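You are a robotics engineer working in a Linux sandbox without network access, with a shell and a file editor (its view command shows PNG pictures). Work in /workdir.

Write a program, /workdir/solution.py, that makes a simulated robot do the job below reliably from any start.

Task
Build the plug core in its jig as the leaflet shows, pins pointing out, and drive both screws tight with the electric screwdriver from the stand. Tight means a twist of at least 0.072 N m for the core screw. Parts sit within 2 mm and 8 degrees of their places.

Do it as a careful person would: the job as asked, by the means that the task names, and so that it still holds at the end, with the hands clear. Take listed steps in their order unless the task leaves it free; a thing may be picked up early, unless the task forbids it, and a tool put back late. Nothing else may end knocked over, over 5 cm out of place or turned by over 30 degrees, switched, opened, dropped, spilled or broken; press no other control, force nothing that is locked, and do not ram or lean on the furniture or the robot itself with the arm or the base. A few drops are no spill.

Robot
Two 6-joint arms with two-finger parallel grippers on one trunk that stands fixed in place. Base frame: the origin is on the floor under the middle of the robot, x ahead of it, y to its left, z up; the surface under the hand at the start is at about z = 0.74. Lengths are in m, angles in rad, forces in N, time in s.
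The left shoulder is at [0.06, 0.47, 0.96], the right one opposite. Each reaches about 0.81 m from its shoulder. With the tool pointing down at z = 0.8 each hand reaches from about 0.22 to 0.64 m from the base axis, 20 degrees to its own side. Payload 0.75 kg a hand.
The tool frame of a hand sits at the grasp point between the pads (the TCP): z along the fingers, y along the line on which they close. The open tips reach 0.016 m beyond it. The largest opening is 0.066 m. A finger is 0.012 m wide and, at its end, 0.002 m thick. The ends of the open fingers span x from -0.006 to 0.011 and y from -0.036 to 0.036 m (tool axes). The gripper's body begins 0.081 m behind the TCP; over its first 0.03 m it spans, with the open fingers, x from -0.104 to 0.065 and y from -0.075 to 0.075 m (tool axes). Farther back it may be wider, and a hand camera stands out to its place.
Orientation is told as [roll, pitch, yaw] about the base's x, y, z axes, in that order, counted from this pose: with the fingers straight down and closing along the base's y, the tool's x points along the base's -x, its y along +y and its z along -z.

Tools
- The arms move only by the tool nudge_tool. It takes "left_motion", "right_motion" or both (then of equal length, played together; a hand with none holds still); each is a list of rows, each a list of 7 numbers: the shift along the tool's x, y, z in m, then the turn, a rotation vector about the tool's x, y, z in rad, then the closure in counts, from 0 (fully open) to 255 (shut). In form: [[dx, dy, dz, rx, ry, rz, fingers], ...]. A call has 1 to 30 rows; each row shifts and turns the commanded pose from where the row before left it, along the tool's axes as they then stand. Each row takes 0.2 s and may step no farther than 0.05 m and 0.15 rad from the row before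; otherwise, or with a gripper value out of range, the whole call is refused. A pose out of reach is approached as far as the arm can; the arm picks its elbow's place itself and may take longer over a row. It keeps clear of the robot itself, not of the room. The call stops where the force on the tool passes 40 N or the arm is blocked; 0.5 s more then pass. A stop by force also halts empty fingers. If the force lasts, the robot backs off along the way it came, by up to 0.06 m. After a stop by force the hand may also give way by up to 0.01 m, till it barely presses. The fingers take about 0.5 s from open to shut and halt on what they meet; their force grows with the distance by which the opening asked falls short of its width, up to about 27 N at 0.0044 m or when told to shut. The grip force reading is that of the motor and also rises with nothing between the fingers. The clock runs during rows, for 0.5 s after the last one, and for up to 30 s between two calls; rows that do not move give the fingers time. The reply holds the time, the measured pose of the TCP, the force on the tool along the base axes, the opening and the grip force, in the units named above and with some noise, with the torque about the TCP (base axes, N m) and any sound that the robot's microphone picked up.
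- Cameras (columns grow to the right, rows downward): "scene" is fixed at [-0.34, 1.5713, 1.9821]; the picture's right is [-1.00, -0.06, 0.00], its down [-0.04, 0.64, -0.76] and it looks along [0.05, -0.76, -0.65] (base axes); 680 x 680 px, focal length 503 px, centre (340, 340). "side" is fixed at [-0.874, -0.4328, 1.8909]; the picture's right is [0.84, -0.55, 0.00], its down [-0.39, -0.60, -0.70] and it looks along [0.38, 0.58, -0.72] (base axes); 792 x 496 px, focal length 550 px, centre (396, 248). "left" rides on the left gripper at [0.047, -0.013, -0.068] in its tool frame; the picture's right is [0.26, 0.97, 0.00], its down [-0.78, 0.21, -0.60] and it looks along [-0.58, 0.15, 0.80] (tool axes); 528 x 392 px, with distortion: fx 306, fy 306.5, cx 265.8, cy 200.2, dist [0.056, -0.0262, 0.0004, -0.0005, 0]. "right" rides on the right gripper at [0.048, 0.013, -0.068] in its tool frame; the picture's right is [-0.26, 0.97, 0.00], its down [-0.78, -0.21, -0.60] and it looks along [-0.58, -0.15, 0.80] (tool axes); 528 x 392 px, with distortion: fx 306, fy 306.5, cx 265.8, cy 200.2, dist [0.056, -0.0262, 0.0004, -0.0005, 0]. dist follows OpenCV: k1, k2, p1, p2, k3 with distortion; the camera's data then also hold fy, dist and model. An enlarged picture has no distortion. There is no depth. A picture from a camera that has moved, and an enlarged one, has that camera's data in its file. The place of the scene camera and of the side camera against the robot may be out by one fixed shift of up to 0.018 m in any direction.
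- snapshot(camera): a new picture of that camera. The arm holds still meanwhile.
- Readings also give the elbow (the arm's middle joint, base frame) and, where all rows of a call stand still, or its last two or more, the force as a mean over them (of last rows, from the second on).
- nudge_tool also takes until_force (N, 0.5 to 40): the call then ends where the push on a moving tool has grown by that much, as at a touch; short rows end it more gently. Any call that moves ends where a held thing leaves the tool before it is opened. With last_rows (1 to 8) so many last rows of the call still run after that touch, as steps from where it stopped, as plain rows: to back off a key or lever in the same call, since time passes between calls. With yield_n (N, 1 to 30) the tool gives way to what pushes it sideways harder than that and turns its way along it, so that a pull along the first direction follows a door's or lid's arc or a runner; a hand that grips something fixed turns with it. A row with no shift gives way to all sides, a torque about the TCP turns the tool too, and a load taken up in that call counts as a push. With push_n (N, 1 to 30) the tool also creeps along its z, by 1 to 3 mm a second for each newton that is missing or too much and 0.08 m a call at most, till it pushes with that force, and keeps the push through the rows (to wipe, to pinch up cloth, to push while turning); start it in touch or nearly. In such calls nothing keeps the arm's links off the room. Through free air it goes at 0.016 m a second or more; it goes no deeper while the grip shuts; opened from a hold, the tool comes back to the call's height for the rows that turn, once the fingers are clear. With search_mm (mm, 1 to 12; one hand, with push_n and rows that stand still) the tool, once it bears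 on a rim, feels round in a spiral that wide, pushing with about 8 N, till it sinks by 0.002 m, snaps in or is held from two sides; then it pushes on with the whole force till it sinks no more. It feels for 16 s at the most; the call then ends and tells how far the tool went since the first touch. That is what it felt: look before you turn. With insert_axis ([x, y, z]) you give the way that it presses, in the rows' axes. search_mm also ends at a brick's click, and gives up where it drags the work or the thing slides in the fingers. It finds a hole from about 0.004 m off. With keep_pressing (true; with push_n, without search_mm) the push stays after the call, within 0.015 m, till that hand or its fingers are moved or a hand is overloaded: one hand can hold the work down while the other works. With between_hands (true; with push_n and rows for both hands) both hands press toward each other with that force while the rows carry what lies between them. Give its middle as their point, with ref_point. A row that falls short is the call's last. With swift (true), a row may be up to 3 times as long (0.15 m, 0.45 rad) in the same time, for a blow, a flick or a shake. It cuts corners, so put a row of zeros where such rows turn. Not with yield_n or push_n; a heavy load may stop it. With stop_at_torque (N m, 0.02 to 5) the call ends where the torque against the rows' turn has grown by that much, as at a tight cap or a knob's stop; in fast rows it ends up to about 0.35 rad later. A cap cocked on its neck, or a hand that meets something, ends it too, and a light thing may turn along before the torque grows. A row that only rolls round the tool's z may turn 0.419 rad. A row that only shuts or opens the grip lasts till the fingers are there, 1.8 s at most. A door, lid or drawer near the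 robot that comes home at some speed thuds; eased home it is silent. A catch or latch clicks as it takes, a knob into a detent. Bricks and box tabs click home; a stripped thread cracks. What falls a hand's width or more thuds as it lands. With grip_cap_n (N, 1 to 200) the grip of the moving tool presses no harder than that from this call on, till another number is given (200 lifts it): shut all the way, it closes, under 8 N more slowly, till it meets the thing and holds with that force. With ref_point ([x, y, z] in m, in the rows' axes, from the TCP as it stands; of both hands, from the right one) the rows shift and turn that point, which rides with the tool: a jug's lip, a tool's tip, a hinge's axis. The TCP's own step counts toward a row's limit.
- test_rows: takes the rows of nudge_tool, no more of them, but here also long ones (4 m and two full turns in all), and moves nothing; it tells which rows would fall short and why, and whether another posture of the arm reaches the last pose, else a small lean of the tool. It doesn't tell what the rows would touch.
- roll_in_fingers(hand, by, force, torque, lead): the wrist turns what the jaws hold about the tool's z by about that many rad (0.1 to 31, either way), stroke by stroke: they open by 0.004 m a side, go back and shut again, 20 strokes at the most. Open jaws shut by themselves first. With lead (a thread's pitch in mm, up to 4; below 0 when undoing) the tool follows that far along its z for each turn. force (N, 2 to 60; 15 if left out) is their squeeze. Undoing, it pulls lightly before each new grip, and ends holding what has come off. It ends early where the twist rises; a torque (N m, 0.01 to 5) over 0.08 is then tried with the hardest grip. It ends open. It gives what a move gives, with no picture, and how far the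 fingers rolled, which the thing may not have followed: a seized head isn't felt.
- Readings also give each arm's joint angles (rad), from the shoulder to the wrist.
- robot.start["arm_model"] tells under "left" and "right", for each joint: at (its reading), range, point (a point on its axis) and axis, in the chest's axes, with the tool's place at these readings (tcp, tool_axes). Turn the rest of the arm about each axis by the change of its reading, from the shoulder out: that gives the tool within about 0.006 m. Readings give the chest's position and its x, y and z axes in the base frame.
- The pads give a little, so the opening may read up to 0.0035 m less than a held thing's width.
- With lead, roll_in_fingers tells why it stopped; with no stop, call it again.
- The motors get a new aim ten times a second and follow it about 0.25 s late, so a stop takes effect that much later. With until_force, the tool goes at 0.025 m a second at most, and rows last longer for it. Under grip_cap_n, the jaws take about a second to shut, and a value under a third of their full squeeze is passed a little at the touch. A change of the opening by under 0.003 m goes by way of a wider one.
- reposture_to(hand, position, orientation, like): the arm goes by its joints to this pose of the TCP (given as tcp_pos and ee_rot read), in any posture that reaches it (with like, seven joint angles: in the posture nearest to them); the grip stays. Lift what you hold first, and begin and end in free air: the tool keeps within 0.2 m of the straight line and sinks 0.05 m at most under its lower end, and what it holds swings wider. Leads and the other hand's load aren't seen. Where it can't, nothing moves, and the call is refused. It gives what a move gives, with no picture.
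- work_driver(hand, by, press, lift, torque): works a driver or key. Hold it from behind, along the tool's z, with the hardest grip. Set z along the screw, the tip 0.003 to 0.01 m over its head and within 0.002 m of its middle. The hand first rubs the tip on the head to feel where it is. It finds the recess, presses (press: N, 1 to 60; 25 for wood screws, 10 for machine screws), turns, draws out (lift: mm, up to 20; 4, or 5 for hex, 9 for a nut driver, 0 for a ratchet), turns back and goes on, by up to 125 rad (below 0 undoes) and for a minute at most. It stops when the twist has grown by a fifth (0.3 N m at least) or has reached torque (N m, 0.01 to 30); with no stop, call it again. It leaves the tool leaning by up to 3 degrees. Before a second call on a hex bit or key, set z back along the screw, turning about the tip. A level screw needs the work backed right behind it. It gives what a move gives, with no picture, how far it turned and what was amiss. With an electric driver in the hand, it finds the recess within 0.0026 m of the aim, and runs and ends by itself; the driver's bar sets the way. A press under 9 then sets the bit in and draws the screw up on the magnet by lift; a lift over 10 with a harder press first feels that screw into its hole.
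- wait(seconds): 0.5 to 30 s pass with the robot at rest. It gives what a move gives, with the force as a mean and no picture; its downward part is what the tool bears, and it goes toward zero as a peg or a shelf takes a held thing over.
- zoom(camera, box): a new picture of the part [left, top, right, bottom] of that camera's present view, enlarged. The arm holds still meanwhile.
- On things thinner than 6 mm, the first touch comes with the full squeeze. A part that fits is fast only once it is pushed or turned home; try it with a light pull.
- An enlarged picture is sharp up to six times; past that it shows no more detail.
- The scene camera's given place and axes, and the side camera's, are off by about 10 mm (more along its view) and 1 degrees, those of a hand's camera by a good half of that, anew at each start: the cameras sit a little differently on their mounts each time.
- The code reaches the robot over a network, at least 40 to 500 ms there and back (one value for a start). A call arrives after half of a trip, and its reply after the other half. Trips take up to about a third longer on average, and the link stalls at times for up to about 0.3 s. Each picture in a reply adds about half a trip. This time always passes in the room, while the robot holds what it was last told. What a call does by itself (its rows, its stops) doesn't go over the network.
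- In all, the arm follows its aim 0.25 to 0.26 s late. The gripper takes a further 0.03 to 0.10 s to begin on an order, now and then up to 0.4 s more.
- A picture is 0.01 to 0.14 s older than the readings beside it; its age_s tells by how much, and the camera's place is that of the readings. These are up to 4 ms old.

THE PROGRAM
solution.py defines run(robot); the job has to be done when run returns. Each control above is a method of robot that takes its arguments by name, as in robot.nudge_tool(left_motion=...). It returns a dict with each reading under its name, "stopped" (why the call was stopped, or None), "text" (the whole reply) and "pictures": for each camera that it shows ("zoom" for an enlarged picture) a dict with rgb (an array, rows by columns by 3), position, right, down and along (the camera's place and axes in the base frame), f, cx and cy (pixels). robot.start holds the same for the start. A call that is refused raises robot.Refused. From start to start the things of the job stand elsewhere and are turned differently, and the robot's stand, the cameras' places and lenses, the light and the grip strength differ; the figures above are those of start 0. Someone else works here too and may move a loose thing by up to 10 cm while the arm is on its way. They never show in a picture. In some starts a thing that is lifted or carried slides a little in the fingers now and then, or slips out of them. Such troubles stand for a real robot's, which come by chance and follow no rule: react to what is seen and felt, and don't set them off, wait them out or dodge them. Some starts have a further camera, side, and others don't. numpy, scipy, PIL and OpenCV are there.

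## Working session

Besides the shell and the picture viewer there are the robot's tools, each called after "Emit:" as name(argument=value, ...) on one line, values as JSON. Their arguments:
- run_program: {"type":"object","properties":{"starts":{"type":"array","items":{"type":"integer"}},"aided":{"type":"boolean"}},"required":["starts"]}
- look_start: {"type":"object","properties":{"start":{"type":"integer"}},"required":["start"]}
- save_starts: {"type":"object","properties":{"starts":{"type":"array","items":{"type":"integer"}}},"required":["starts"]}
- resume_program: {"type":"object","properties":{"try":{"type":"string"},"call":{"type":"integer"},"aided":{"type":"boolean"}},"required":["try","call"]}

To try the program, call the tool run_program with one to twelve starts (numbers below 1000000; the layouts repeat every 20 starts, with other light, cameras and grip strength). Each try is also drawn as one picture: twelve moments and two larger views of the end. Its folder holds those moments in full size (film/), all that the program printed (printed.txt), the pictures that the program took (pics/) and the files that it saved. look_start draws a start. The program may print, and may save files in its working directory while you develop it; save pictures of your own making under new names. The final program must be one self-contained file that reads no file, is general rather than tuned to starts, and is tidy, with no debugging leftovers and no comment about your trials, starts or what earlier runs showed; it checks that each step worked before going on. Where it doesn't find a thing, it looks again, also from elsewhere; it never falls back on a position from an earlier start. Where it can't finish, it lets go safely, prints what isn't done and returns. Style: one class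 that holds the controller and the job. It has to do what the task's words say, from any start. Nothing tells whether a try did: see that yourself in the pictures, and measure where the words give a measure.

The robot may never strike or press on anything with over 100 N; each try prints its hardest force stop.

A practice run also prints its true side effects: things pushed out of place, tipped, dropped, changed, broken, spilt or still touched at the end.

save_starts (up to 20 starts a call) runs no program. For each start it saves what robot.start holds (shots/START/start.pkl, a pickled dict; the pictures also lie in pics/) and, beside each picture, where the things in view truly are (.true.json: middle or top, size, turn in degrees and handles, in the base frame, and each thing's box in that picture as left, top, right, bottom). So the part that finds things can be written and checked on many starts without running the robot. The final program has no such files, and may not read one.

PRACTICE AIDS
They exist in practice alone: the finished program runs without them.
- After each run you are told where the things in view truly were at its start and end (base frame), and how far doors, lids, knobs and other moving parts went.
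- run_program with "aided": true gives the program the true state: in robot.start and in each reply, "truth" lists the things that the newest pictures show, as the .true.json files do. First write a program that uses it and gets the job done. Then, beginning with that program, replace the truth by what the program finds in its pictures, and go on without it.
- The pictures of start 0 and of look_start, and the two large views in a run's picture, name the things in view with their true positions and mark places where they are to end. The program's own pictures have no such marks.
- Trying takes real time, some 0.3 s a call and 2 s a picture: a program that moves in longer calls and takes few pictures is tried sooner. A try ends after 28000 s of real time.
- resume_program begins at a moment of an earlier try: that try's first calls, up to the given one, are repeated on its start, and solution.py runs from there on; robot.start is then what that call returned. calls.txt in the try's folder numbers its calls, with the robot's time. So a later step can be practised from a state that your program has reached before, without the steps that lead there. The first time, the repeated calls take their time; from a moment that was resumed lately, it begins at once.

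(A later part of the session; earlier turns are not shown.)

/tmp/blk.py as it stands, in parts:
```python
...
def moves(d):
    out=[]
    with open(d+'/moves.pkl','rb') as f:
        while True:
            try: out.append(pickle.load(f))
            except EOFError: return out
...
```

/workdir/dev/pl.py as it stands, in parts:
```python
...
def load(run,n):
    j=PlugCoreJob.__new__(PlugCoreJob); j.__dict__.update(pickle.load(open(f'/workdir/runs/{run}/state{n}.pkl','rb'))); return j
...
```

Emit:
run_program(starts=[20,21,26,31,36,42,44,136,203,205,217,222], aided=true)

```text
start 20: the program ran to its end; ended at 962 s after 779 calls; force stops 0; side effects: none; picture: runs/052_start20/film.png
truly, at the start (base frame, m): core shell middle [0.313, 0.408, 0.75], turned -3.0 degrees; core cover middle [0.378, 0.303, 0.752], turned 104.0 degrees; contact fork middle [0.328, 0.112, 0.752], turned -96.0 degrees; contact fork middle [0.323, 0.061, 0.752], turned -96.0 degrees; divider middle [0.318, 0.007, 0.752], turned -96.0 degrees; thermal cutout middle [0.321, 0.194, 0.748], turned -8.0 degrees; prong carrier middle [0.281, 0.078, 0.752], turned -96.0 degrees; core screw middle [0.276, 0.033, 0.755], turned -96.0 degrees; core screw middle [0.273, 0.001, 0.755], turned -96.0 degrees; electric cross screwdriver middle [0.489, -0.08, 0.899], turned -90.0 degrees; core parts holder middle [0.301, 0.063, 0.745], turned -96.0 degrees; way bar (green end pushed in: it drives in; red: o middle [0.484, -0.08, 0.848], slid to 0.005 (shut -0.005, open 0.005); electric cross screwdriver shaft middle [0.49, -0.08, 0.795], turned to 0.0 degrees (shut 0.0, open 360.0); shell tray middle [0.345, 0.354, 0.747], turned -74.0 degrees; cord inlet middle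 [0.325, 0.608, 0.755], turned -90.0 degrees; safety shutter middle [0.39, 0.607, 0.75], turned -90.0 degrees
truly, at the end (base frame, m): core shell middle [0.42, 0.135, 0.758], turned -90.0 degrees; core cover middle [0.42, 0.136, 0.768], turned -91.0 degrees; prong carrier middle [0.42, 0.104, 0.764], turned -91.0 degrees; core screw middle [0.437, 0.14, 0.769], turned -15.0 degrees; core screw middle [0.404, 0.14, 0.769], turned -27.0 degrees; cord inlet middle [0.325, 0.608, 0.755], turned -90.0 degrees; rocker switch middle [0.325, 0.665, 0.765], turned -90.0 degrees; safety shutter middle [0.39, 0.607, 0.75], turned -90.0 degrees; safety shutter middle [0.39, 0.665, 0.75], turned -90.0 degrees; socket face middle [0.459, 0.607, 0.75], turned -90.0 degrees; strip parts tray middle [0.395, 0.665, 0.747], turned -90.0 degrees; surge module middle [0.325, 0.723, 0.754], turned -90.0 degrees; shell tray middle [0.345, 0.354, 0.747], turned -74.0 degrees; socket face middle [0.459, 0.665, 0.75], turned -90.0 degrees; safety shutter middle [0.39, 0.723, 0.75], turned -90.0 degrees; gasket middle [0.448, -0.692, 0.747], turned -90.0 degrees
truly, parts that move: way bar (green end pushed in: it drives in; red: o slides from -5 (shut) to 5 (open) mm: 5 at the start, 5 to 5 on the way, 5 at the end; electric cross screwdriver shaft turns from 0 (shut) to 360 (open) degrees: 0 at the start, -8577.4 to 0.1 on the way, -8576.9 at the end
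Mishap: dropped driver
The plug core is built and both screws are tight.

start 21: the program ran to its end; ended at 1163 s after 722 calls; force stops 0; side effects: none; picture: runs/052_start21/film.png
truly, at the start (base frame, m): core shell middle [0.449, 0.352, 0.75], turned -117.0 degrees; core cover middle [0.398, 0.282, 0.752], turned -112.0 degrees; contact fork middle [0.392, 0.044, 0.752], turned -84.0 degrees; contact fork middle [0.397, -0.008, 0.752], turned -84.0 degrees; divider middle [0.403, -0.062, 0.752], turned -84.0 degrees; thermal cutout middle [0.576, 0.27, 0.748], turned -86.0 degrees; prong carrier middle [0.352, 0.001, 0.752], turned -84.0 degrees; core screw middle [0.357, -0.044, 0.755], turned -84.0 degrees; core screw middle [0.36, -0.076, 0.755], turned -84.0 degrees; core parts holder middle [0.375, -0.01, 0.745], turned -84.0 degrees; electric cross screwdriver middle [0.589, -0.08, 0.899], turned -90.0 degrees; way bar (green end pushed in: it drives in; red: o middle [0.584, -0.08, 0.848], slid to 0.005 (shut -0.005, open 0.005); shell tray middle [0.416, 0.326, 0.747], turned -112.0 degrees; electric cross screwdriver shaft middle [0.59, -0.08, 0.795], turned to 0.0 degrees (shut 0.0, open 360.0); core leaflet middle [0.72, 0.229, 0.873], turned -89.0 degrees
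truly, at the end (base frame, m): core shell middle [0.52, 0.135, 0.758], turned -90.0 degrees; core cover middle [0.52, 0.136, 0.768], turned -91.0 degrees; contact fork middle [0.526, 0.134, 0.764], turned -90.0 degrees; contact fork middle [0.513, 0.134, 0.764], turned -90.0 degrees; divider middle [0.519, 0.134, 0.764], turned -90.0 degrees; thermal cutout middle [0.519, 0.154, 0.764], turned -91.0 degrees; prong carrier middle [0.52, 0.104, 0.764], turned -90.0 degrees; core screw middle [0.536, 0.14, 0.769], turned 31.0 degrees; core screw middle [0.503, 0.14, 0.769], turned -13.0 degrees; cord inlet middle [0.425, 0.608, 0.755], turned -90.0 degrees; rocker switch middle [0.425, 0.665, 0.765], turned -90.0 degrees; safety shutter middle [0.49, 0.607, 0.75], turned -90.0 degrees; surge module middle [0.425, 0.723, 0.754], turned -90.0 degrees; safety shutter middle [0.49, 0.665, 0.75], turned -90.0 degrees; shell tray middle [0.416, 0.326, 0.747], turned -112.0 degrees; strip parts tray middle [0.495, 0.665, 0.747], turned -90.0 degrees
truly, parts that move: way bar (green end pushed in: it drives in; red: o slides from -5 (shut) to 5 (open) mm: 5 at the start, 5 to 5 on the way, 5 at the end; electric cross screwdriver shaft turns from 0 (shut) to 360 (open) degrees: 0 at the start, -10726.8 to 0 on the way, -10726.8 at the end
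The plug core is built and both screws are tight.

start 26: the program ran to its end; ended at 1172 s after 797 calls; force stops 0; side effects: none; picture: runs/052_start26/film.png
truly, at the start (base frame, m): core shell middle [0.361, 0.267, 0.75], turned -80.0 degrees; core cover middle [0.377, 0.174, 0.752], turned -80.0 degrees; thermal cutout middle [0.409, -0.186, 0.748], turned 169.0 degrees; prong carrier middle [0.29, -0.185, 0.752], turned -112.0 degrees; electric cross screwdriver middle [0.489, -0.23, 0.899], turned -90.0 degrees; way bar (green end pushed in: it drives in; red: o middle [0.484, -0.23, 0.848], slid to 0.005 (shut -0.005, open 0.005); electric cross screwdriver shaft middle [0.49, -0.23, 0.795], turned to 0.0 degrees (shut 0.0, open 360.0); core parts holder middle [0.306, -0.205, 0.745], turned -112.0 degrees; shell tray middle [0.369, 0.221, 0.747], turned -80.0 degrees; core leaflet middle [0.642, -0.031, 0.873], turned -85.0 degrees
truly, at the end (base frame, m): core shell middle [0.42, -0.015, 0.758], turned -91.0 degrees; core cover middle [0.42, -0.014, 0.768], turned -92.0 degrees; thermal cutout middle [0.42, 0.004, 0.764], turned -91.0 degrees; prong carrier middle [0.42, -0.046, 0.764], turned -92.0 degrees; core screw middle [0.437, -0.011, 0.769], turned -68.0 degrees; core screw middle [0.404, -0.01, 0.769], turned -38.0 degrees; rocker switch middle [0.325, 0.515, 0.765], turned -90.0 degrees; surge module middle [0.325, 0.573, 0.754], turned -90.0 degrees; cord inlet middle [0.325, 0.457, 0.755], turned -90.0 degrees; safety shutter middle [0.39, 0.515, 0.75], turned -90.0 degrees; safety shutter middle [0.39, 0.573, 0.75], turned -90.0 degrees; safety shutter middle [0.39, 0.457, 0.75], turned -90.0 degrees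; strip parts tray middle [0.395, 0.515, 0.747], turned -90.0 degrees; socket face middle [0.459, 0.515, 0.75], turned -90.0 degrees; socket face middle [0.459, 0.573, 0.75], turned -90.0 degrees; socket face middle [0.459, 0.457, 0.75], turned -90.0 degrees
truly, parts that move: way bar (green end pushed in: it drives in; red: o slides from -5 (shut) to 5 (open) mm: 5 at the start, 5 to 5 on the way, 5 at the end; electric cross screwdriver shaft turns from 0 (shut) to 360 (open) degrees: 0 at the start, -10363.2 to 0 on the way, -10363.2 at the end
Mishap: dropped driver
The plug core is built and both screws are tight.

start 31: the program ran to its end; ended at 1311 s after 714 calls; force stops 0; side effects: none; picture: runs/052_start31/film.png
truly, at the start (base frame, m): core shell middle [0.383, 0.268, 0.75], turned 154.0 degrees; core cover middle [0.315, 0.138, 0.752], turned -83.0 degrees; contact fork middle [0.388, -0.095, 0.752], turned -94.0 degrees; contact fork middle [0.384, -0.147, 0.752], turned -94.0 degrees; divider middle [0.38, -0.201, 0.752], turned -94.0 degrees; thermal cutout middle [0.235, -0.149, 0.748], turned -136.0 degrees; prong carrier middle [0.341, -0.131, 0.752], turned -94.0 degrees; core screw middle [0.338, -0.176, 0.755], turned -94.0 degrees; core screw middle [0.336, -0.208, 0.755], turned -94.0 degrees; electric cross screwdriver middle [0.489, -0.18, 0.899], turned -90.0 degrees; way bar (green end pushed in: it drives in; red: o middle [0.484, -0.18, 0.848], slid to 0.005 (shut -0.005, open 0.005); electric cross screwdriver shaft middle [0.49, -0.18, 0.795], turned to 0.0 degrees (shut 0.0, open 360.0); shell tray middle [0.344, 0.204, 0.747], turned -119.0 degrees; core parts holder middle [0.362, -0.146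, 0.745], turned -94.0 degrees; core leaflet middle [0.636, 0.235, 0.873], turned -93.0 degrees
truly, at the end (base frame, m): core shell middle [0.42, 0.035, 0.758], turned -89.0 degrees; core cover middle [0.419, 0.036, 0.768], turned -88.0 degrees; contact fork middle [0.426, 0.034, 0.764], turned -89.0 degrees; contact fork middle [0.413, 0.034, 0.764], turned -89.0 degrees; divider middle [0.419, 0.034, 0.764], turned -89.0 degrees; thermal cutout middle [0.419, 0.054, 0.764], turned 90.0 degrees; prong carrier middle [0.42, 0.004, 0.764], turned -90.0 degrees; core screw middle [0.436, 0.04, 0.769], turned -70.0 degrees; core screw middle [0.403, 0.04, 0.769], turned -60.0 degrees; rocker switch middle [0.325, 0.565, 0.765], turned -90.0 degrees; cord inlet middle [0.325, 0.508, 0.755], turned -90.0 degrees; surge module middle [0.325, 0.623, 0.754], turned -90.0 degrees; safety shutter middle [0.39, 0.507, 0.75], turned -90.0 degrees; safety shutter middle [0.39, 0.565, 0.75], turned -90.0 degrees; strip parts tray middle [0.395, 0.565, 0.747], turned -90.0 degrees; safety shutter middle [0.39, 0.623, 0.75], turned -90.0 degrees
truly, parts that move: way bar (green end pushed in: it drives in; red: o slides from -5 (shut) to 5 (open) mm: 5 at the start, 5 to 5 on the way, 5 at the end; electric cross screwdriver shaft turns from 0 (shut) to 360 (open) degrees: 0 at the start, -9349.4 to 0 on the way, -9349.3 at the end
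The plug core is built and both screws are tight.

start 36: the program ran to its end; ended at 2487 s after 1382 calls; force stops 1, the hardest at 40 N; side effects: none; picture: runs/052_start36/film.png
truly, at the start (base frame, m): core shell middle [0.342, 0.274, 0.75], turned -19.0 degrees; core cover middle [0.273, 0.204, 0.752], turned 130.0 degrees; contact fork middle [0.25, -0.006, 0.752], turned -79.0 degrees; contact fork middle [0.26, -0.057, 0.752], turned -79.0 degrees; divider middle [0.27, -0.11, 0.752], turned -79.0 degrees; thermal cutout middle [0.416, -0.078, 0.748], turned -152.0 degrees; prong carrier middle [0.214, -0.053, 0.752], turned -79.0 degrees; core screw middle [0.223, -0.097, 0.755], turned -79.0 degrees; core screw middle [0.229, -0.128, 0.755], turned -79.0 degrees; electric cross screwdriver middle [0.439, -0.18, 0.899], turned -90.0 degrees; way bar (green end pushed in: it drives in; red: o middle [0.434, -0.18, 0.848], slid to 0.005 (shut -0.005, open 0.005); electric cross screwdriver shaft middle [0.44, -0.18, 0.795], turned to 0.0 degrees (shut 0.0, open 360.0); core parts holder middle [0.238, -0.061, 0.745], turned -79.0 degrees; core leaflet middle [0.553, 0.143, 0.873], turned -93.0 degrees; shell tray middle [0.312, 0.251, 0.747], turned -111.0 degrees
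truly, at the end (base frame, m): core shell middle [0.37, 0.035, 0.758], turned -90.0 degrees; core cover middle [0.37, 0.036, 0.768], turned -92.0 degrees; contact fork middle [0.377, 0.033, 0.764], turned -89.0 degrees; contact fork middle [0.363, 0.033, 0.764], turned -90.0 degrees; divider middle [0.37, 0.034, 0.764], turned -90.0 degrees; thermal cutout middle [0.37, 0.054, 0.764], turned 89.0 degrees; prong carrier middle [0.37, 0.004, 0.764], turned -90.0 degrees; core screw middle [0.387, 0.039, 0.769], turned 92.0 degrees; core screw middle [0.354, 0.04, 0.769], turned 1.0 degrees; rocker switch middle [0.275, 0.565, 0.765], turned -90.0 degrees; cord inlet middle [0.275, 0.507, 0.755], turned -90.0 degrees; safety shutter middle [0.34, 0.507, 0.75], turned -90.0 degrees; safety shutter middle [0.34, 0.565, 0.75], turned -90.0 degrees; strip parts tray middle [0.345, 0.565, 0.747], turned -90.0 degrees; surge module middle [0.275, 0.623, 0.754], turned -90.0 degrees; socket face middle [0.409, 0.507, 0.75], turned -90.0 degrees
truly, parts that move: way bar (green end pushed in: it drives in; red: o slides from -5 (shut) to 5 (open) mm: 5 at the start, 5 to 5 on the way, 5 at the end; electric cross screwdriver shaft turns from 0 (shut) to 360 (open) degrees: 0 at the start, -9203.8 to 0.1 on the way, -9203.5 at the end
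Mishap: stopped in row 1 (right hand): the force on the tool passed its limit at 40 N (the readings are from after the stop); the commanded pose is now the measured one
Mishap: no hand can get at the carrier
Mishap: no hand can get at the carrier
Mishap: stopped in row 12 (left hand): the held thing left the tool; the commanded pose is now the measured one
Mishap: dropped driver
The plug core is built and both screws are tight.

start 42: the program ran to its end; ended at 1308 s after 869 calls; force stops 0; side effects: none; picture: runs/052_start42/film.png
truly, at the start (base frame, m): core shell middle [0.426, 0.254, 0.75], turned -149.0 degrees; core cover middle [0.46, 0.173, 0.752], turned -59.0 degrees; contact fork middle [0.4, -0.082, 0.752], turned -87.0 degrees; contact fork middle [0.403, -0.134, 0.752], turned -87.0 degrees; divider middle [0.407, -0.188, 0.752], turned -87.0 degrees; thermal cutout middle [0.468, -0.263, 0.748], turned 56.0 degrees; prong carrier middle [0.359, -0.124, 0.752], turned -87.0 degrees; core screw middle [0.362, -0.169, 0.755], turned -87.0 degrees; core screw middle [0.363, -0.201, 0.755], turned -87.0 degrees; electric cross screwdriver middle [0.589, -0.23, 0.899], turned -90.0 degrees; core parts holder middle [0.382, -0.135, 0.745], turned -87.0 degrees; way bar (green end pushed in: it drives in; red: o middle [0.584, -0.23, 0.848], slid to 0.005 (shut -0.005, open 0.005); electric cross screwdriver shaft middle [0.59, -0.23, 0.795], turned to 0.0 degrees (shut 0.0, open 360.0); shell tray middle [0.435, 0.214, 0.747], turned -59.0 degrees
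truly, at the end (base frame, m): core shell middle [0.52, -0.015, 0.758], turned -90.0 degrees; core cover middle [0.52, -0.014, 0.768], turned -91.0 degrees; contact fork middle [0.527, -0.016, 0.764], turned -90.0 degrees; contact fork middle [0.513, -0.016, 0.764], turned -90.0 degrees; divider middle [0.52, -0.016, 0.764], turned -90.0 degrees; thermal cutout middle [0.52, 0.003, 0.764], turned -89.0 degrees; prong carrier middle [0.52, -0.046, 0.764], turned -90.0 degrees; core screw middle [0.536, -0.01, 0.769], turned 49.0 degrees; core screw middle [0.503, -0.01, 0.769], turned -45.0 degrees; rocker switch middle [0.425, 0.515, 0.765], turned -90.0 degrees; surge module middle [0.425, 0.573, 0.754], turned -90.0 degrees; cord inlet middle [0.425, 0.457, 0.755], turned -90.0 degrees; safety shutter middle [0.49, 0.515, 0.75], turned -90.0 degrees; safety shutter middle [0.49, 0.573, 0.75], turned -90.0 degrees; strip parts tray middle [0.495, 0.515, 0.747], turned -90.0 degrees; socket face middle [0.559, 0.515, 0.75], turned -90.0 degrees
truly, parts that move: way bar (green end pushed in: it drives in; red: o slides from -5 (shut) to 5 (open) mm: 5 at the start, 5 to 5 on the way, 5 at the end; electric cross screwdriver shaft turns from 0 (shut) to 360 (open) degrees: 0 at the start, -9523.8 to 0 on the way, -9523.8 at the end
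Mishap: stopped in row 16 (right hand): the held thing left the tool; the commanded pose is now the measured one
The plug core is built and both screws are tight.

start 44: the program ran to its end; ended at 1544 s after 836 calls; force stops 0; side effects: none; picture: runs/052_start44/film.png
truly, at the start (base frame, m): core shell middle [0.292, 0.093, 0.75], turned -93.0 degrees; core cover middle [0.286, -0.002, 0.752], turned -93.0 degrees; contact fork middle [0.401, -0.225, 0.752], turned -81.0 degrees; divider middle [0.41, -0.278, 0.752], turned -81.0 degrees; prong carrier middle [0.356, -0.219, 0.752], turned -81.0 degrees; electric cross screwdriver middle [0.489, -0.28, 0.899], turned -90.0 degrees; shell tray middle [0.289, 0.046, 0.747], turned -93.0 degrees; core parts holder middle [0.38, -0.228, 0.745], turned -81.0 degrees; core leaflet middle [0.65, 0.12, 0.873], turned -106.0 degrees
truly, at the end (base frame, m): core shell middle [0.42, -0.065, 0.758], turned -90.0 degrees; core cover middle [0.42, -0.064, 0.768], turned -90.0 degrees; prong carrier middle [0.42, -0.096, 0.764], turned -90.0 degrees; core screw middle [0.436, -0.06, 0.769], turned 15.0 degrees; core screw middle [0.403, -0.06, 0.769], turned 15.0 degrees; rocker switch middle [0.325, 0.465, 0.765], turned -90.0 degrees; surge module middle [0.325, 0.523, 0.754], turned -90.0 degrees; safety shutter middle [0.39, 0.523, 0.75], turned -90.0 degrees; cord inlet middle [0.325, 0.408, 0.755], turned -90.0 degrees; safety shutter middle [0.39, 0.465, 0.75], turned -90.0 degrees; strip parts tray middle [0.395, 0.465, 0.747], turned -90.0 degrees; socket face middle [0.459, 0.523, 0.75], turned -90.0 degrees; safety shutter middle [0.39, 0.407, 0.75], turned -90.0 degrees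; socket face middle [0.459, 0.465, 0.75], turned -90.0 degrees; electric cross screwdriver middle [0.491, -0.278, 0.899], turned -90.0 degrees; socket face middle [0.459, 0.407, 0.75], turned -90.0 degrees
truly, parts that move: way bar (green end pushed in: it drives in; red: o slides from -5 (shut) to 5 (open) mm: 5 at the start, 5 to 5 on the way, 5 at the end; electric cross screwdriver shaft turns from 0 (shut) to 360 (open) degrees: 0 at the start, -10448.8 to 0.1 on the way, -10448.8 at the end
Mishap: stopped in row 12 (right hand): the held thing left the tool; the commanded pose is now the measured one
The plug core is built and both screws are tight.

start 136: the program ran to its end; ended at 1218 s after 826 calls; force stops 0; side effects: none; picture: runs/052_start136/film.png
truly, at the start (base frame, m): core shell middle [0.342, 0.274, 0.75], turned -19.0 degrees; core cover middle [0.273, 0.204, 0.752], turned 130.0 degrees; contact fork middle [0.25, -0.006, 0.752], turned -79.0 degrees; contact fork middle [0.26, -0.057, 0.752], turned -79.0 degrees; divider middle [0.27, -0.11, 0.752], turned -79.0 degrees; thermal cutout middle [0.416, -0.078, 0.748], turned -152.0 degrees; prong carrier middle [0.214, -0.053, 0.752], turned -79.0 degrees; core screw middle [0.223, -0.097, 0.755], turned -79.0 degrees; core screw middle [0.229, -0.128, 0.755], turned -79.0 degrees; electric cross screwdriver middle [0.439, -0.18, 0.899], turned -90.0 degrees; way bar (green end pushed in: it drives in; red: o middle [0.434, -0.18, 0.848], slid to 0.005 (shut -0.005, open 0.005); core parts holder middle [0.238, -0.061, 0.745], turned -79.0 degrees; shell tray middle [0.312, 0.251, 0.747], turned -111.0 degrees; core leaflet middle [0.553, 0.143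, 0.873], turned -93.0 degrees
truly, at the end (base frame, m): core shell middle [0.37, 0.035, 0.758], turned -89.0 degrees; core cover middle [0.37, 0.036, 0.768], turned -89.0 degrees; thermal cutout middle [0.369, 0.054, 0.764], turned 89.0 degrees; prong carrier middle [0.37, 0.004, 0.764], turned -90.0 degrees; core screw middle [0.386, 0.04, 0.769], turned -36.0 degrees; core screw middle [0.353, 0.04, 0.769], turned -39.0 degrees; rocker switch middle [0.275, 0.565, 0.765], turned -90.0 degrees; cord inlet middle [0.275, 0.507, 0.755], turned -90.0 degrees; safety shutter middle [0.34, 0.507, 0.75], turned -90.0 degrees; safety shutter middle [0.34, 0.565, 0.75], turned -90.0 degrees; strip parts tray middle [0.345, 0.565, 0.747], turned -90.0 degrees; surge module middle [0.275, 0.623, 0.754], turned -90.0 degrees; socket face middle [0.409, 0.507, 0.75], turned -90.0 degrees; socket face middle [0.409, 0.565, 0.75], turned -90.0 degrees; socket face middle [0.409, 0.623, 0.75], turned -90.0 degrees; housing tray middle [0.44, -0.75, 0.747], turned -90.0 degrees
truly, parts that move: way bar (green end pushed in: it drives in; red: o slides from -5 (shut) to 5 (open) mm: 5 at the start, 5 to 5 on the way, 5 at the end; electric cross screwdriver shaft turns from 0 (shut) to 360 (open) degrees: 0 at the start, -9512.4 to 0 on the way, -9512.3 at the end
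The plug core is built and both screws are tight.

start 203: the program ran to its end; ended at 1210 s after 832 calls; force stops 0; side effects: none; picture: runs/052_start203/film.png
truly, at the start (base frame, m): core shell middle [0.394, 0.273, 0.75], turned -95.0 degrees; core cover middle [0.379, 0.154, 0.752], turned -170.0 degrees; contact fork middle [0.343, -0.129, 0.752], turned -83.0 degrees; contact fork middle [0.35, -0.18, 0.752], turned -83.0 degrees; divider middle [0.356, -0.234, 0.752], turned -83.0 degrees; thermal cutout middle [0.465, 0.01, 0.748], turned 13.0 degrees; prong carrier middle [0.304, -0.173, 0.752], turned -83.0 degrees; electric cross screwdriver middle [0.439, -0.18, 0.899], turned -90.0 degrees; way bar (green end pushed in: it drives in; red: o middle [0.434, -0.18, 0.848], slid to 0.005 (shut -0.005, open 0.005); electric cross screwdriver shaft middle [0.44, -0.18, 0.795], turned to 0.0 degrees (shut 0.0, open 360.0); core parts holder middle [0.328, -0.183, 0.745], turned -83.0 degrees; shell tray middle [0.39, 0.227, 0.747], turned -95.0 degrees; core leaflet middle [0.635, -0.005, 0.873], turned -89.0 degrees
truly, at the end (base frame, m): core shell middle [0.37, 0.035, 0.758], turned -91.0 degrees; core cover middle [0.37, 0.037, 0.768], turned -91.0 degrees; contact fork middle [0.377, 0.033, 0.764], turned -90.0 degrees; contact fork middle [0.363, 0.034, 0.764], turned -91.0 degrees; thermal cutout middle [0.37, 0.054, 0.764], turned 88.0 degrees; prong carrier middle [0.369, 0.004, 0.764], turned -93.0 degrees; core screw middle [0.387, 0.04, 0.769], turned 58.0 degrees; core screw middle [0.354, 0.04, 0.769], turned -14.0 degrees; rocker switch middle [0.275, 0.565, 0.765], turned -90.0 degrees; cord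 inlet middle [0.275, 0.508, 0.755], turned -90.0 degrees; safety shutter middle [0.34, 0.507, 0.75], turned -90.0 degrees; safety shutter middle [0.34, 0.565, 0.75], turned -90.0 degrees; surge module middle [0.275, 0.623, 0.754], turned -90.0 degrees; strip parts tray middle [0.345, 0.565, 0.747], turned -90.0 degrees; safety shutter middle [0.34, 0.623, 0.75], turned -90.0 degrees; socket face middle [0.409, 0.507, 0.75], turned -90.0 degrees
truly, parts that move: way bar (green end pushed in: it drives in; red: o slides from -5 (shut) to 5 (open) mm: 5 at the start, 5 to 5 on the way, 5 at the end; electric cross screwdriver shaft turns from 0 (shut) to 360 (open) degrees: 0 at the start, -9542 to 0 on the way, -9541.9 at the end
Mishap: dropped driver
The plug core is built and both screws are tight.

start 205: the program ran to its end; ended at 1073 s after 765 calls; force stops 0; side effects: none; picture: runs/052_start205/film.png
truly, at the start (base frame, m): core shell middle [0.429, 0.208, 0.75], turned 178.0 degrees; core cover middle [0.388, 0.094, 0.752], turned -105.0 degrees; contact fork middle [0.409, -0.202, 0.752], turned -78.0 degrees; divider middle [0.431, -0.305, 0.752], turned -78.0 degrees; thermal cutout middle [0.504, -0.364, 0.748], turned -55.0 degrees; prong carrier middle [0.374, -0.249, 0.752], turned -78.0 degrees; electric cross screwdriver middle [0.539, -0.28, 0.899], turned -90.0 degrees; way bar (green end pushed in: it drives in; red: o middle [0.534, -0.28, 0.848], slid to 0.005 (shut -0.005, open 0.005); electric cross screwdriver shaft middle [0.54, -0.28, 0.795], turned to 0.0 degrees (shut 0.0, open 360.0); core parts holder middle [0.398, -0.257, 0.745], turned -78.0 degrees; shell tray middle [0.401, 0.14, 0.747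], turned -105.0 degrees; core leaflet middle [0.703, 0.034, 0.873], turned -94.0 degrees
truly, at the end (base frame, m): core shell middle [0.47, -0.065, 0.758], turned -89.0 degrees; core cover middle [0.469, -0.064, 0.768], turned -88.0 degrees; contact fork middle [0.476, -0.066, 0.764], turned -89.0 degrees; prong carrier middle [0.47, -0.096, 0.764], turned -89.0 degrees; core screw middle [0.486, -0.06, 0.769], turned -178.0 degrees; core screw middle [0.453, -0.06, 0.769], turned 29.0 degrees; rocker switch middle [0.375, 0.465, 0.765], turned -90.0 degrees; surge module middle [0.375, 0.523, 0.754], turned -90.0 degrees; cord inlet middle [0.375, 0.408, 0.755], turned -90.0 degrees; safety shutter middle [0.44, 0.523, 0.75], turned -90.0 degrees; safety shutter middle [0.44, 0.465, 0.75], turned -90.0 degrees; strip parts tray middle [0.445, 0.465, 0.747], turned -90.0 degrees; safety shutter middle [0.44, 0.407, 0.75], turned -90.0 degrees; socket face middle [0.509, 0.523, 0.75], turned -90.0 degrees; socket face middle [0.509, 0.465, 0.75], turned -90.0 degrees; electric cross screwdriver middle [0.539, -0.278, 0.899], turned -90.0 degrees
truly, parts that move: way bar (green end pushed in: it drives in; red: o slides from -5 (shut) to 5 (open) mm: 5 at the start, 5 to 5 on the way, 5 at the end; electric cross screwdriver shaft turns from 0 (shut) to 360 (open) degrees: 0 at the start, -9355.5 to 0.2 on the way, -9355.5 at the end
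Mishap: stopped in row 11 (right hand): the held thing left the tool; the commanded pose is now the measured one
The plug core is built and both screws are tight.

start 217: the program ran to its end; ended at 1218 s after 876 calls; force stops 0; side effects: none; picture: runs/052_start217/film.png
truly, at the start (base frame, m): core shell middle [0.425, 0.157, 0.75], turned 122.0 degrees; core cover middle [0.375, 0.076, 0.752], turned -162.0 degrees; divider middle [0.354, -0.169, 0.752], turned -79.0 degrees; thermal cutout middle [0.428, -0.126, 0.748], turned 33.0 degrees; prong carrier middle [0.298, -0.111, 0.752], turned -79.0 degrees; electric cross screwdriver middle [0.539, -0.23, 0.899], turned -90.0 degrees; shell tray middle [0.39, 0.117, 0.747], turned -117.0 degrees; way bar (green end pushed in: it drives in; red: o middle [0.534, -0.23, 0.848], slid to 0.005 (shut -0.005, open 0.005); core parts holder middle [0.322, -0.12, 0.745], turned -79.0 degrees; core leaflet middle [0.743, 0.034, 0.873], turned -79.0 degrees
truly, at the end (base frame, m): core shell middle [0.47, -0.015, 0.758], turned -90.0 degrees; core cover middle [0.47, -0.014, 0.768], turned -89.0 degrees; thermal cutout middle [0.47, 0.004, 0.764], turned -92.0 degrees; prong carrier middle [0.469, -0.046, 0.764], turned -90.0 degrees; core screw middle [0.486, -0.01, 0.769], turned -116.0 degrees; core screw middle [0.453, -0.01, 0.769], turned -101.0 degrees; rocker switch middle [0.375, 0.515, 0.765], turned -90.0 degrees; surge module middle [0.375, 0.573, 0.754], turned -90.0 degrees; cord inlet middle [0.375, 0.457, 0.755], turned -90.0 degrees; safety shutter middle [0.44, 0.457, 0.75], turned -90.0 degrees; strip parts tray middle [0.445, 0.515, 0.747], turned -90.0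 degrees; socket face middle [0.509, 0.515, 0.75], turned -90.0 degrees; socket face middle [0.509, 0.573, 0.75], turned -90.0 degrees; socket face middle [0.509, 0.457, 0.75], turned -90.0 degrees; electric cross screwdriver middle [0.539, -0.227, 0.899], turned -90.0 degrees
truly, parts that move: way bar (green end pushed in: it drives in; red: o slides from -5 (shut) to 5 (open) mm: 5 at the start, 5 to 5 on the way, 5 at the end; electric cross screwdriver shaft turns from 0 (shut) to 360 (open) degrees: 0 at the start, -9656.4 to 0 on the way, -9655.5 at the end
Mishap: there is no room for that grip on the first screw
Mishap: dropped driver
The plug core is built and both screws are tight.

start 222: the program ran to its end; ended at 1108 s after 866 calls; force stops 0; side effects: none; picture: runs/052_start222/film.png
truly, at the start (base frame, m): core shell middle [0.426, 0.254, 0.75], turned -149.0 degrees; core cover middle [0.46, 0.173, 0.752], turned -59.0 degrees; contact fork middle [0.4, -0.082, 0.752], turned -87.0 degrees; divider middle [0.407, -0.188, 0.752], turned -87.0 degrees; thermal cutout middle [0.468, -0.263, 0.748], turned 56.0 degrees; prong carrier middle [0.359, -0.124, 0.752], turned -87.0 degrees; electric cross screwdriver middle [0.589, -0.23, 0.899], turned -90.0 degrees; way bar (green end pushed in: it drives in; red: o middle [0.584, -0.23, 0.848], slid to 0.005 (shut -0.005, open 0.005); electric cross screwdriver shaft middle [0.59, -0.23, 0.795], turned to 0.0 degrees (shut 0.0, open 360.0); shell tray middle [0.435, 0.214, 0.747], turned -59.0 degrees; core parts holder middle [0.382, -0.135, 0.745], turned -87.0 degrees; cord inlet middle [0.425, 0.457, 0.755], turned -90.0 degrees; safety shutter middle [0.49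, 0.457, 0.75], turned -90.0 degrees
truly, at the end (base frame, m): core shell middle [0.52, -0.015, 0.758], turned -90.0 degrees; core cover middle [0.52, -0.014, 0.768], turned -90.0 degrees; contact fork middle [0.526, -0.017, 0.764], turned -90.0 degrees; prong carrier middle [0.519, -0.046, 0.764], turned -90.0 degrees; core screw middle [0.536, -0.01, 0.769], turned 51.0 degrees; core screw middle [0.503, -0.01, 0.769], turned -51.0 degrees; rocker switch middle [0.425, 0.515, 0.765], turned -90.0 degrees; surge module middle [0.425, 0.573, 0.754], turned -90.0 degrees; cord inlet middle [0.425, 0.457, 0.755], turned -90.0 degrees; safety shutter middle [0.49, 0.515, 0.75], turned -90.0 degrees; safety shutter middle [0.49, 0.573, 0.75], turned -90.0 degrees; safety shutter middle [0.49, 0.457, 0.75], turned -90.0 degrees; strip parts tray middle [0.495, 0.515, 0.747], turned -90.0 degrees; socket face middle [0.559, 0.515, 0.75], turned -90.0 degrees; socket face middle [0.559, 0.573, 0.75], turned -90.0 degrees; socket face middle [0.559, 0.457, 0.75], turned -90.0 degrees
truly, parts that move: way bar (green end pushed in: it drives in; red: o slides from -5 (shut) to 5 (open) mm: 5 at the start, 5 to 5 on the way, 5 at the end; electric cross screwdriver shaft turns from 0 (shut) to 360 (open) degrees: 0 at the start, -8877.4 to 0 on the way, -8877.4 at the end
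Mishap: dropped driver
The plug core is built and both screws are tight.
```

```bash
cd /workdir; cp -r src src_052; grep -n "STOPPED\|MISHAP\|PLAN\|MAKESHIFT\|PUT DOWN\|IDENT\|put at" runs/052_start36/log.txt | cut -c1-210; grep -B14 -A8 "passed its limit" runs/052_start36/log.txt | grep -v TRUTH | cut -c1-220 | head -50
```

```text
104:[83]  IDENT cutout True 9s F570 [0.89 0.85 0.98] [411. -78. 748.] t0; F569 [0.87 0.84 0.99] [411. -78. 748.] t0; TRUE [(416, -78, 748, 0)]
113:[83] PLAN shell left lean 0 (np.int64(50), 0) at (334.0 274.7 743.5 | 0.0 0.0 -19.4) None 0.2s
144:[133] PLAN first fork left lean 0 (np.int64(22), 0) at (245.5 -6.4 744.1 | 0.0 -0.0 -79.5) holder 0.3s
177:[191] PLAN second fork left lean 6 (np.int64(22), 0) at (254.9 -57.6 744.2 | -0.1 0.2 -78.7) holder 0.3s
212:[239] PLAN divider right lean 12 (np.int64(26), 0) at (265.0 -107.7 744.2 | 0.1 -0.0 -77.5) holder 0.2s
252:[305] PLAN cutout right lean 24 (np.int64(8), 0) at (411.3 -78.3 740.0 | 0.0 0.0 -153.0) None 32.8s
259:[327] STOPPED stopped in row 1 (right hand): the force on the tool passed its limit at 40 N (the readings are from after the stop); the commanded pose is now the measured one
262:[328] MISHAP stopped in row 1 (right hand): the force on the tool passed its limit at 40 N (the readings are from after the stop); the commanded pose is now the measured one
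266:[333] PLAN cutout right lean 18 (np.int64(8), 0) at (411.3 -76.1 740.0 | 0.0 0.0 -152.0) None 33.2s
276:[354] PUT DOWN cutout
285:[378]  put at [259.42  79.64 747.74]
297:[395]  IDENT cutout True 7s F723 [0.89 0.96 0.96] [260.  80. 748.] t0; F720 [0.94 0.96 0.96] [260.  80. 748.] t0; TRUE [(265, 79, 748, 0)]
298:[395] PLAN cutout left lean 0 (np.int64(12), 0) at (259.9 80.2 740.0 | 0.0 0.0 -151.7) None 0.4s
334:[455] MAKESHIFT carrier
335:[455] MISHAP no hand can get at the carrier
380:[493]  IDENT carrier True 19s F742 [0.88 0.88 0.84] [209. -47. 752.] t0; F730 [0.89 0.86 0.84] [209. -47. 752.] t0; TRUE [(213, -47, 752, 0)]
381:[493] MAKESHIFT carrier
382:[493] MISHAP no hand can get at the carrier
401:[517]  IDENT carrier True 16s F634 [0.79 0.82 0.88] [210. -47. 758.] t0; F618 [0.79 0.81 0.86] [210. -47. 758.] t0; TRUE [(213, -47, 752, 0)]
402:[517] PLAN carrier right lean 18 (np.int64(17), 12) at (208.4 -37.8 750.1 | 0.0 0.0 -79.0) None 0.1s
517:[632] PLAN cover left lean 0 (np.int64(50), 0) at (269.9 202.1 744.2 | 0.0 0.0 130.2) None 0.2s
581:[720]  IDENT first screw True 8s L282 [0.91 0.83 0.77] [219. -89. 756.] t31; F268 [0.89 0.75 0.7 ] [217. -89. 761.] t0; TRUE [(223, -89, 754, 23), (230, -121, 754, 23)]
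582:[720] PLAN first screw left lean -19 (np.float64(8.6), 0) at (217.7 -94.4 746.6 | 30.3 6.8 155.7) holder 0.5s
595:[746] STOPPED stopped in row 12 (left hand): the held thing left the tool; the commanded pose is now the measured one
597:[747] MISHAP stopped in row 12 (left hand): the held thing left the tool; the commanded pose is now the measured one
619:[767]  IDENT first screw True 18s F340 [0.72 0.78 0.75] [371.  57. 779.] t83; F330 [0.68 0.79 0.75] [371.  57. 779.] t83; TRUE [(374, 56, 779, 81), (230, -120, 754, 23)]
620:[767] PLAN first screw right lean -32 (np.float64(8.6), 0) at (363.3 64.9 778.0 | 83.2 0.0 44.8) None 0.4s
684:[844] PUT DOWN first screw
693:[866]  put at [361.75 -78.8  746.07]
709:[878]  IDENT first screw True 8s F432 [0.83 0.81 0.76] [367. -79. 744.] t83; F431 [0.83 0.81 0.76] [367. -80. 744.] t83; TRUE [(371, -81, 743, 81), (230, -120, 754, 23)]
710:[878] PLAN first screw right lean 25 (np.float64(8.6), 0) at (377.6 -79.3 742.4 | 83.2 0.0 -89.5) None 0.5s
777:[966]  IDENT second screw True 8s F231 [0.9  0.85 0.72] [ 225. -117.  755.] t0; F229 [0.91 0.85 0.72] [ 224. -118.  755.] t0; TRUE [(387, 40, 774, 0), (230, -120, 754, 23)]
778:[966] PLAN second screw right lean 12 (np.float64(8.6), 0) at (225.1 -117.4 744.3 | 0.0 0.0 -167.6) None 0.5s
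912:[1123]  IDENT second screw True 16s L379 [0.94 0.88 0.92] [326.  49. 754.] t91; L376 [0.94 0.88 0.91] [326.  49. 754.] t92; TRUE [(387, 40, 774, 0), (330, 48, 754, 90)]
913:[1123] PLAN second screw left lean -36 (np.float64(8.6), 0) at (336.7 47.5 754.4 | 90.6 -6.0 -98.1) jig 0.6s
951:[1177] PLAN driver right lean 70 (np.int64(42), 0) at (436.9 -178.0 746.0 | 0.0 0.0 -89.7) stand 1.0s
961:[1200] MISHAP dropped driver
967:[1208] PLAN driver right lean 70 (np.int64(42), 0) at (435.9 -178.4 745.9 | 0.0 0.0 -89.1) stand 1.0s
990:[1260] PLAN driver right lean 70 (np.int64(42), 0) at (437.0 -176.3 745.8 | -0.0 -0.0 -90.3) stand 1.0s
[302]   approach 1 (-0.2 1.3 0.9 | 0.4 -0.1 -0.1)
[304]  travel r [ 1.04  0.99  0.95 -0.05  1.    0.05] (-1.6 -1.2 -2.7 | -0.5 0.2 -0.2)
[305]   study r jig 0.92/1667 (0.1 1.0 -0.2 | 0.1 -0.0 -0.2) shell 0.79/2007 (0.3 -0.0 0.0 | 0.0 0.0 0.5) first fork 0.93/202 (-0.4 0.6 0.0 | -0.0 -0.0 0.3) second fork 0.92/227 (0.0 0.5 0.0 | -0.0 0.0 0.3) divider 0.82/
[305]  SITS divider True
[305] CHECKPOINT fit t=487
[305] STEP fit cutout
[305] PLAN cutout right lean 24 (np.int64(8), 0) at (411.3 -78.3 740.0 | 0.0 0.0 -153.0) None 32.8s
[307]  travel r [ 1.    1.16  0.74 -0.41  1.45 -0.91] (-0.0 -0.2 -3.9 | -0.3 -0.1 0.3)
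[308]   study r cutout 0.98/295 (-0.1 2.4 2.4 | 0.1 0.0 1.0)
[311]   approach 3 (-0.2 -1.2 0.4 | -0.2 0.1 0.0)
[312]   study r cutout 0.96/405 (-0.2 -0.5 2.0 | 0.2 0.0 1.0)
[316]   approach 4 (1.5 -0.1 1.4 | 0.2 -0.5 -0.3)
[325]   lower 8 (1.0 -0.0 1.5 | -0.2 -0.3 -0.2) [1.7 1.7 0.9] 
[327] STOPPED stopped in row 1 (right hand): the force on the tool passed its limit at 40 N (the readings are from after the stop); the commanded pose is now the measured one
[328]  RESET right [ 1.04 -0.54  5.44  1.02  0.68 -4.  ] (0.6 1.0 -0.1 | 0.2 -0.1 0.1)
[328]   pinch cutout 8 6.7
[328] MISHAP stopped in row 1 (right hand): the force on the tool passed its limit at 40 N (the readings are from after the stop); the commanded pose is now the measured one
[328] CHECKPOINT mishap t=540
[331]     stir  [ 0.8  3.6 -1.5] -0.0
[333] PLAN cutout right lean 18 (np.int64(8), 0) at (411.3 -76.1 740.0 | 0.0 0.0 -152.0) None 33.2s
[335]  travel r [ 0.97  1.12  0.82 -0.34  1.35 -0.96] (0.1 -0.6 1.6 | -0.1 0.1 -0.0)
[336]   study r cutout 0.98/305 (-1.8 -0.2 2.5 | 0.0 0.0 -0.8)
[338]   approach 2 (-0.4 0.2 0.1 | -0.1 0.1 -0.1)
[339]   study r cutout 0.96/390 (-0.0 -0.3 1.5 | 0.1 0.1 -0.3)
```

```bash
cd /workdir; python - <<'EOF'
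import pickle,numpy as np
np.set_printoptions(precision=2,suppress=True,linewidth=200)
def L(f):
    out=[]
    with open(f,'rb') as h:
        while True:
            try: out.append(pickle.load(h))
            except EOFError: return out
for m in L('runs/052_start36/moves.pkl'):
    if 316<m['n']<333 or 342<m['n']<354: print(m['n'],round(m['w'],1),m['tool'][:3,3]*1000,m['F'],m['M'])
EOF
sed -n 324,331p runs/052_start36/calls.txt | cut -c1-250; sed -n 112,152p src/d_arm.py; python dev/ov.py 52_36 308 312 339
```

```text
317 21.0 [406.29 -68.35 772.26] [0.8, 1.7, -2.1] [-0.06, 0.01, 0.0]
318 21.0 [406.51 -68.08 770.65] [-1.5, -1.2, 0.5] [0.01, -0.02, 0.05]
319 21.0 [406.59 -68.97 768.58] [-1.5, -1.4, 1.4] [-0.01, 0.03, 0.02]
320 21.0 [406.71 -68.39 767.47] [-1.3, -0.4, -0.1] [-0.02, 0.06, 0.01]
321 21.0 [407.02 -68.   766.47] [-0.1, 0.8, 0.7] [-0.02, 0.01, 0.0]
322 21.0 [406.71 -68.61 764.78] [-1.2, 0.2, 0.7] [-0.05, 0.05, -0.04]
323 21.0 [406.61 -68.53 763.48] [-0.5, 0.1, 1.5] [-0.05, 0.02, -0.02]
324 21.0 [406.71 -68.53 763.28] [0.3, -0.5, 1.0] [0.0, 0.03, -0.03]
325 21.0 [406.61 -68.96 760.59] [1.7, 1.7, 0.9] [0.0, 0.08, 0.02]
326 21.0 [406.61 -69.04 760.5 ] [1.2, 1.2, -0.1] [0.0, -0.01, -0.03]
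329 6.7 [406.33 -67.65 761.6 ] [-0.5, -1.1, 0.4] [0.0, -0.03, -0.02]
330 6.7 [406.33 -67.54 761.61] [-0.8, -1.2, 0.2] [0.01, 0.02, 0.0]
331 6.7 [405.92 -67.38 769.39] [0.8, 3.6, -1.5] [0.01, -0.04, -0.01]
332 6.7 [405.99 -67.66 788.12] [1.6, 2.2, -1.1] [0.0, -0.02, 0.01]
343 20.9 [406.6  -69.   771.93] [-1.7, -2.7, 0.6] [-0.01, -0.03, 0.02]
344 20.9 [406.7  -69.12 769.93] [-0.2, -0.7, 0.3] [0.01, 0.01, -0.04]
345 20.9 [406.5  -69.34 768.03] [-0.6, -0.9, 0.3] [0.0, -0.02, -0.01]
346 20.9 [407.54 -68.07 767.12] [0.9, 1.5, 0.7] [-0.02, 0.04, -0.02]
347 20.9 [407.55 -68.29 766.32] [0.2, 1.0, 0.3] [-0.03, 0.06, -0.03]
348 20.9 [406.5  -69.89 763.24] [-1.0, -3.1, 1.0] [0.02, 0.0, 0.04]
349 20.9 [406.49 -69.98 763.54] [-0.1, 0.0, -0.9] [-0.03, 0.03, -0.01]
350 6.6 [406.49 -69.98 763.64] [-0.5, -0.7, 0.3] [0.02, -0.04, 0.03]
351 6.6 [405.55 -71.03 765.06] [-0.3, -0.5, -0.3] [0.0, -0.05, -0.02]
352 7.1 [406.89 -70.18 767.1 ] [1.7, 1.7, -1.0] [0.04, 0.01, 0.01]
353 7.0 [407.31 -68.72 772.8 ] [2.6, 4.6, -0.5] [0.0, -0.04, 0.01]
324 536.3 s nudge_tool
325 537.2 s nudge_tool
326 538.0 s nudge_tool
327 538.9 s nudge_tool
328 539.8 s reposture_to
329 540.6 s nudge_tool
330 541.5 s nudge_tool
331 544.4 s nudge_tool
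    up = UPPER_ARM * np.cos(shoulder) + along * np.cos(forearm) - 0.035
    return np.concatenate([np.stack([out * np.cos(waist) - side * np.sin(waist),
                                     out * np.sin(waist) + side * np.cos(waist), up], -1)
                           for side in (-0.03, 0, 0.03)], 1) + SHOULDERS[hand]


# ---------------------------------------------------------------- room to move

def height_maps(bodies):
    """Heights over the bench in cells of a millimetre, widened by 0, 3, 10 and 22 cells."""
    above = frame(np.diag([1.0, -1.0, -1.0]), (0.45, 0, TABLE + 200))
    sheet = {"rgb": np.zeros((1600, 900, 0)), "f": 200 / MM, "centre": np.array([450.0, 800.0])}
    nearness = render(sheet, [dict(body, pose=inverse(above) @ body["pose"]) for body in bodies], GREEN)[1]
    heights = np.maximum(above[2, 3] - 1 / np.maximum(nearness, 1e-3), TABLE).astype(np.float32)
    maps = [cv2.dilate(heights, np.ones((2 * cells + 1,) * 2, np.uint8)) for cells in (0, 3, 10, 22)]
    for widened, cells in zip(maps, (2, 2, 5, 25)):
        widened[:, :int(PLATFORM_EDGE / MM) + cells] = PLATFORM_TOP
    return maps


def height_under(heights, points):
    columns = np.clip(np.rint(points[..., 0] / MM).astype(int), 0, heights.shape[1] - 1)
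    rows = np.clip(np.rint(800 - points[..., 1] / MM).astype(int), 0, heights.shape[0] - 1)
    return heights[rows, columns]


def carried(poses, points):
    return points @ poses[:, :3, :3].swapaxes(1, 2) + poses[:, None, :3, 3]


def headroom(heights, poses, points):
    """For each pose, how far the lowest of the points that it carries is above what lies under it."""
    placed = carried(poses, points)
    return np.min(placed[..., 2] - height_under(heights, placed), 1)


def platform_gaps(hand, joints, opening):
    """For each posture, how far the robot takes its hand to be from its own platform."""
    placed = carried(np.array([forward(hand, angles) for angles in joints]), np.vstack(hand_points(opening)))
    return np.maximum(placed[..., 0] - PLATFORM_EDGE, placed[..., 2] - PLATFORM_TOP).min(1)
```

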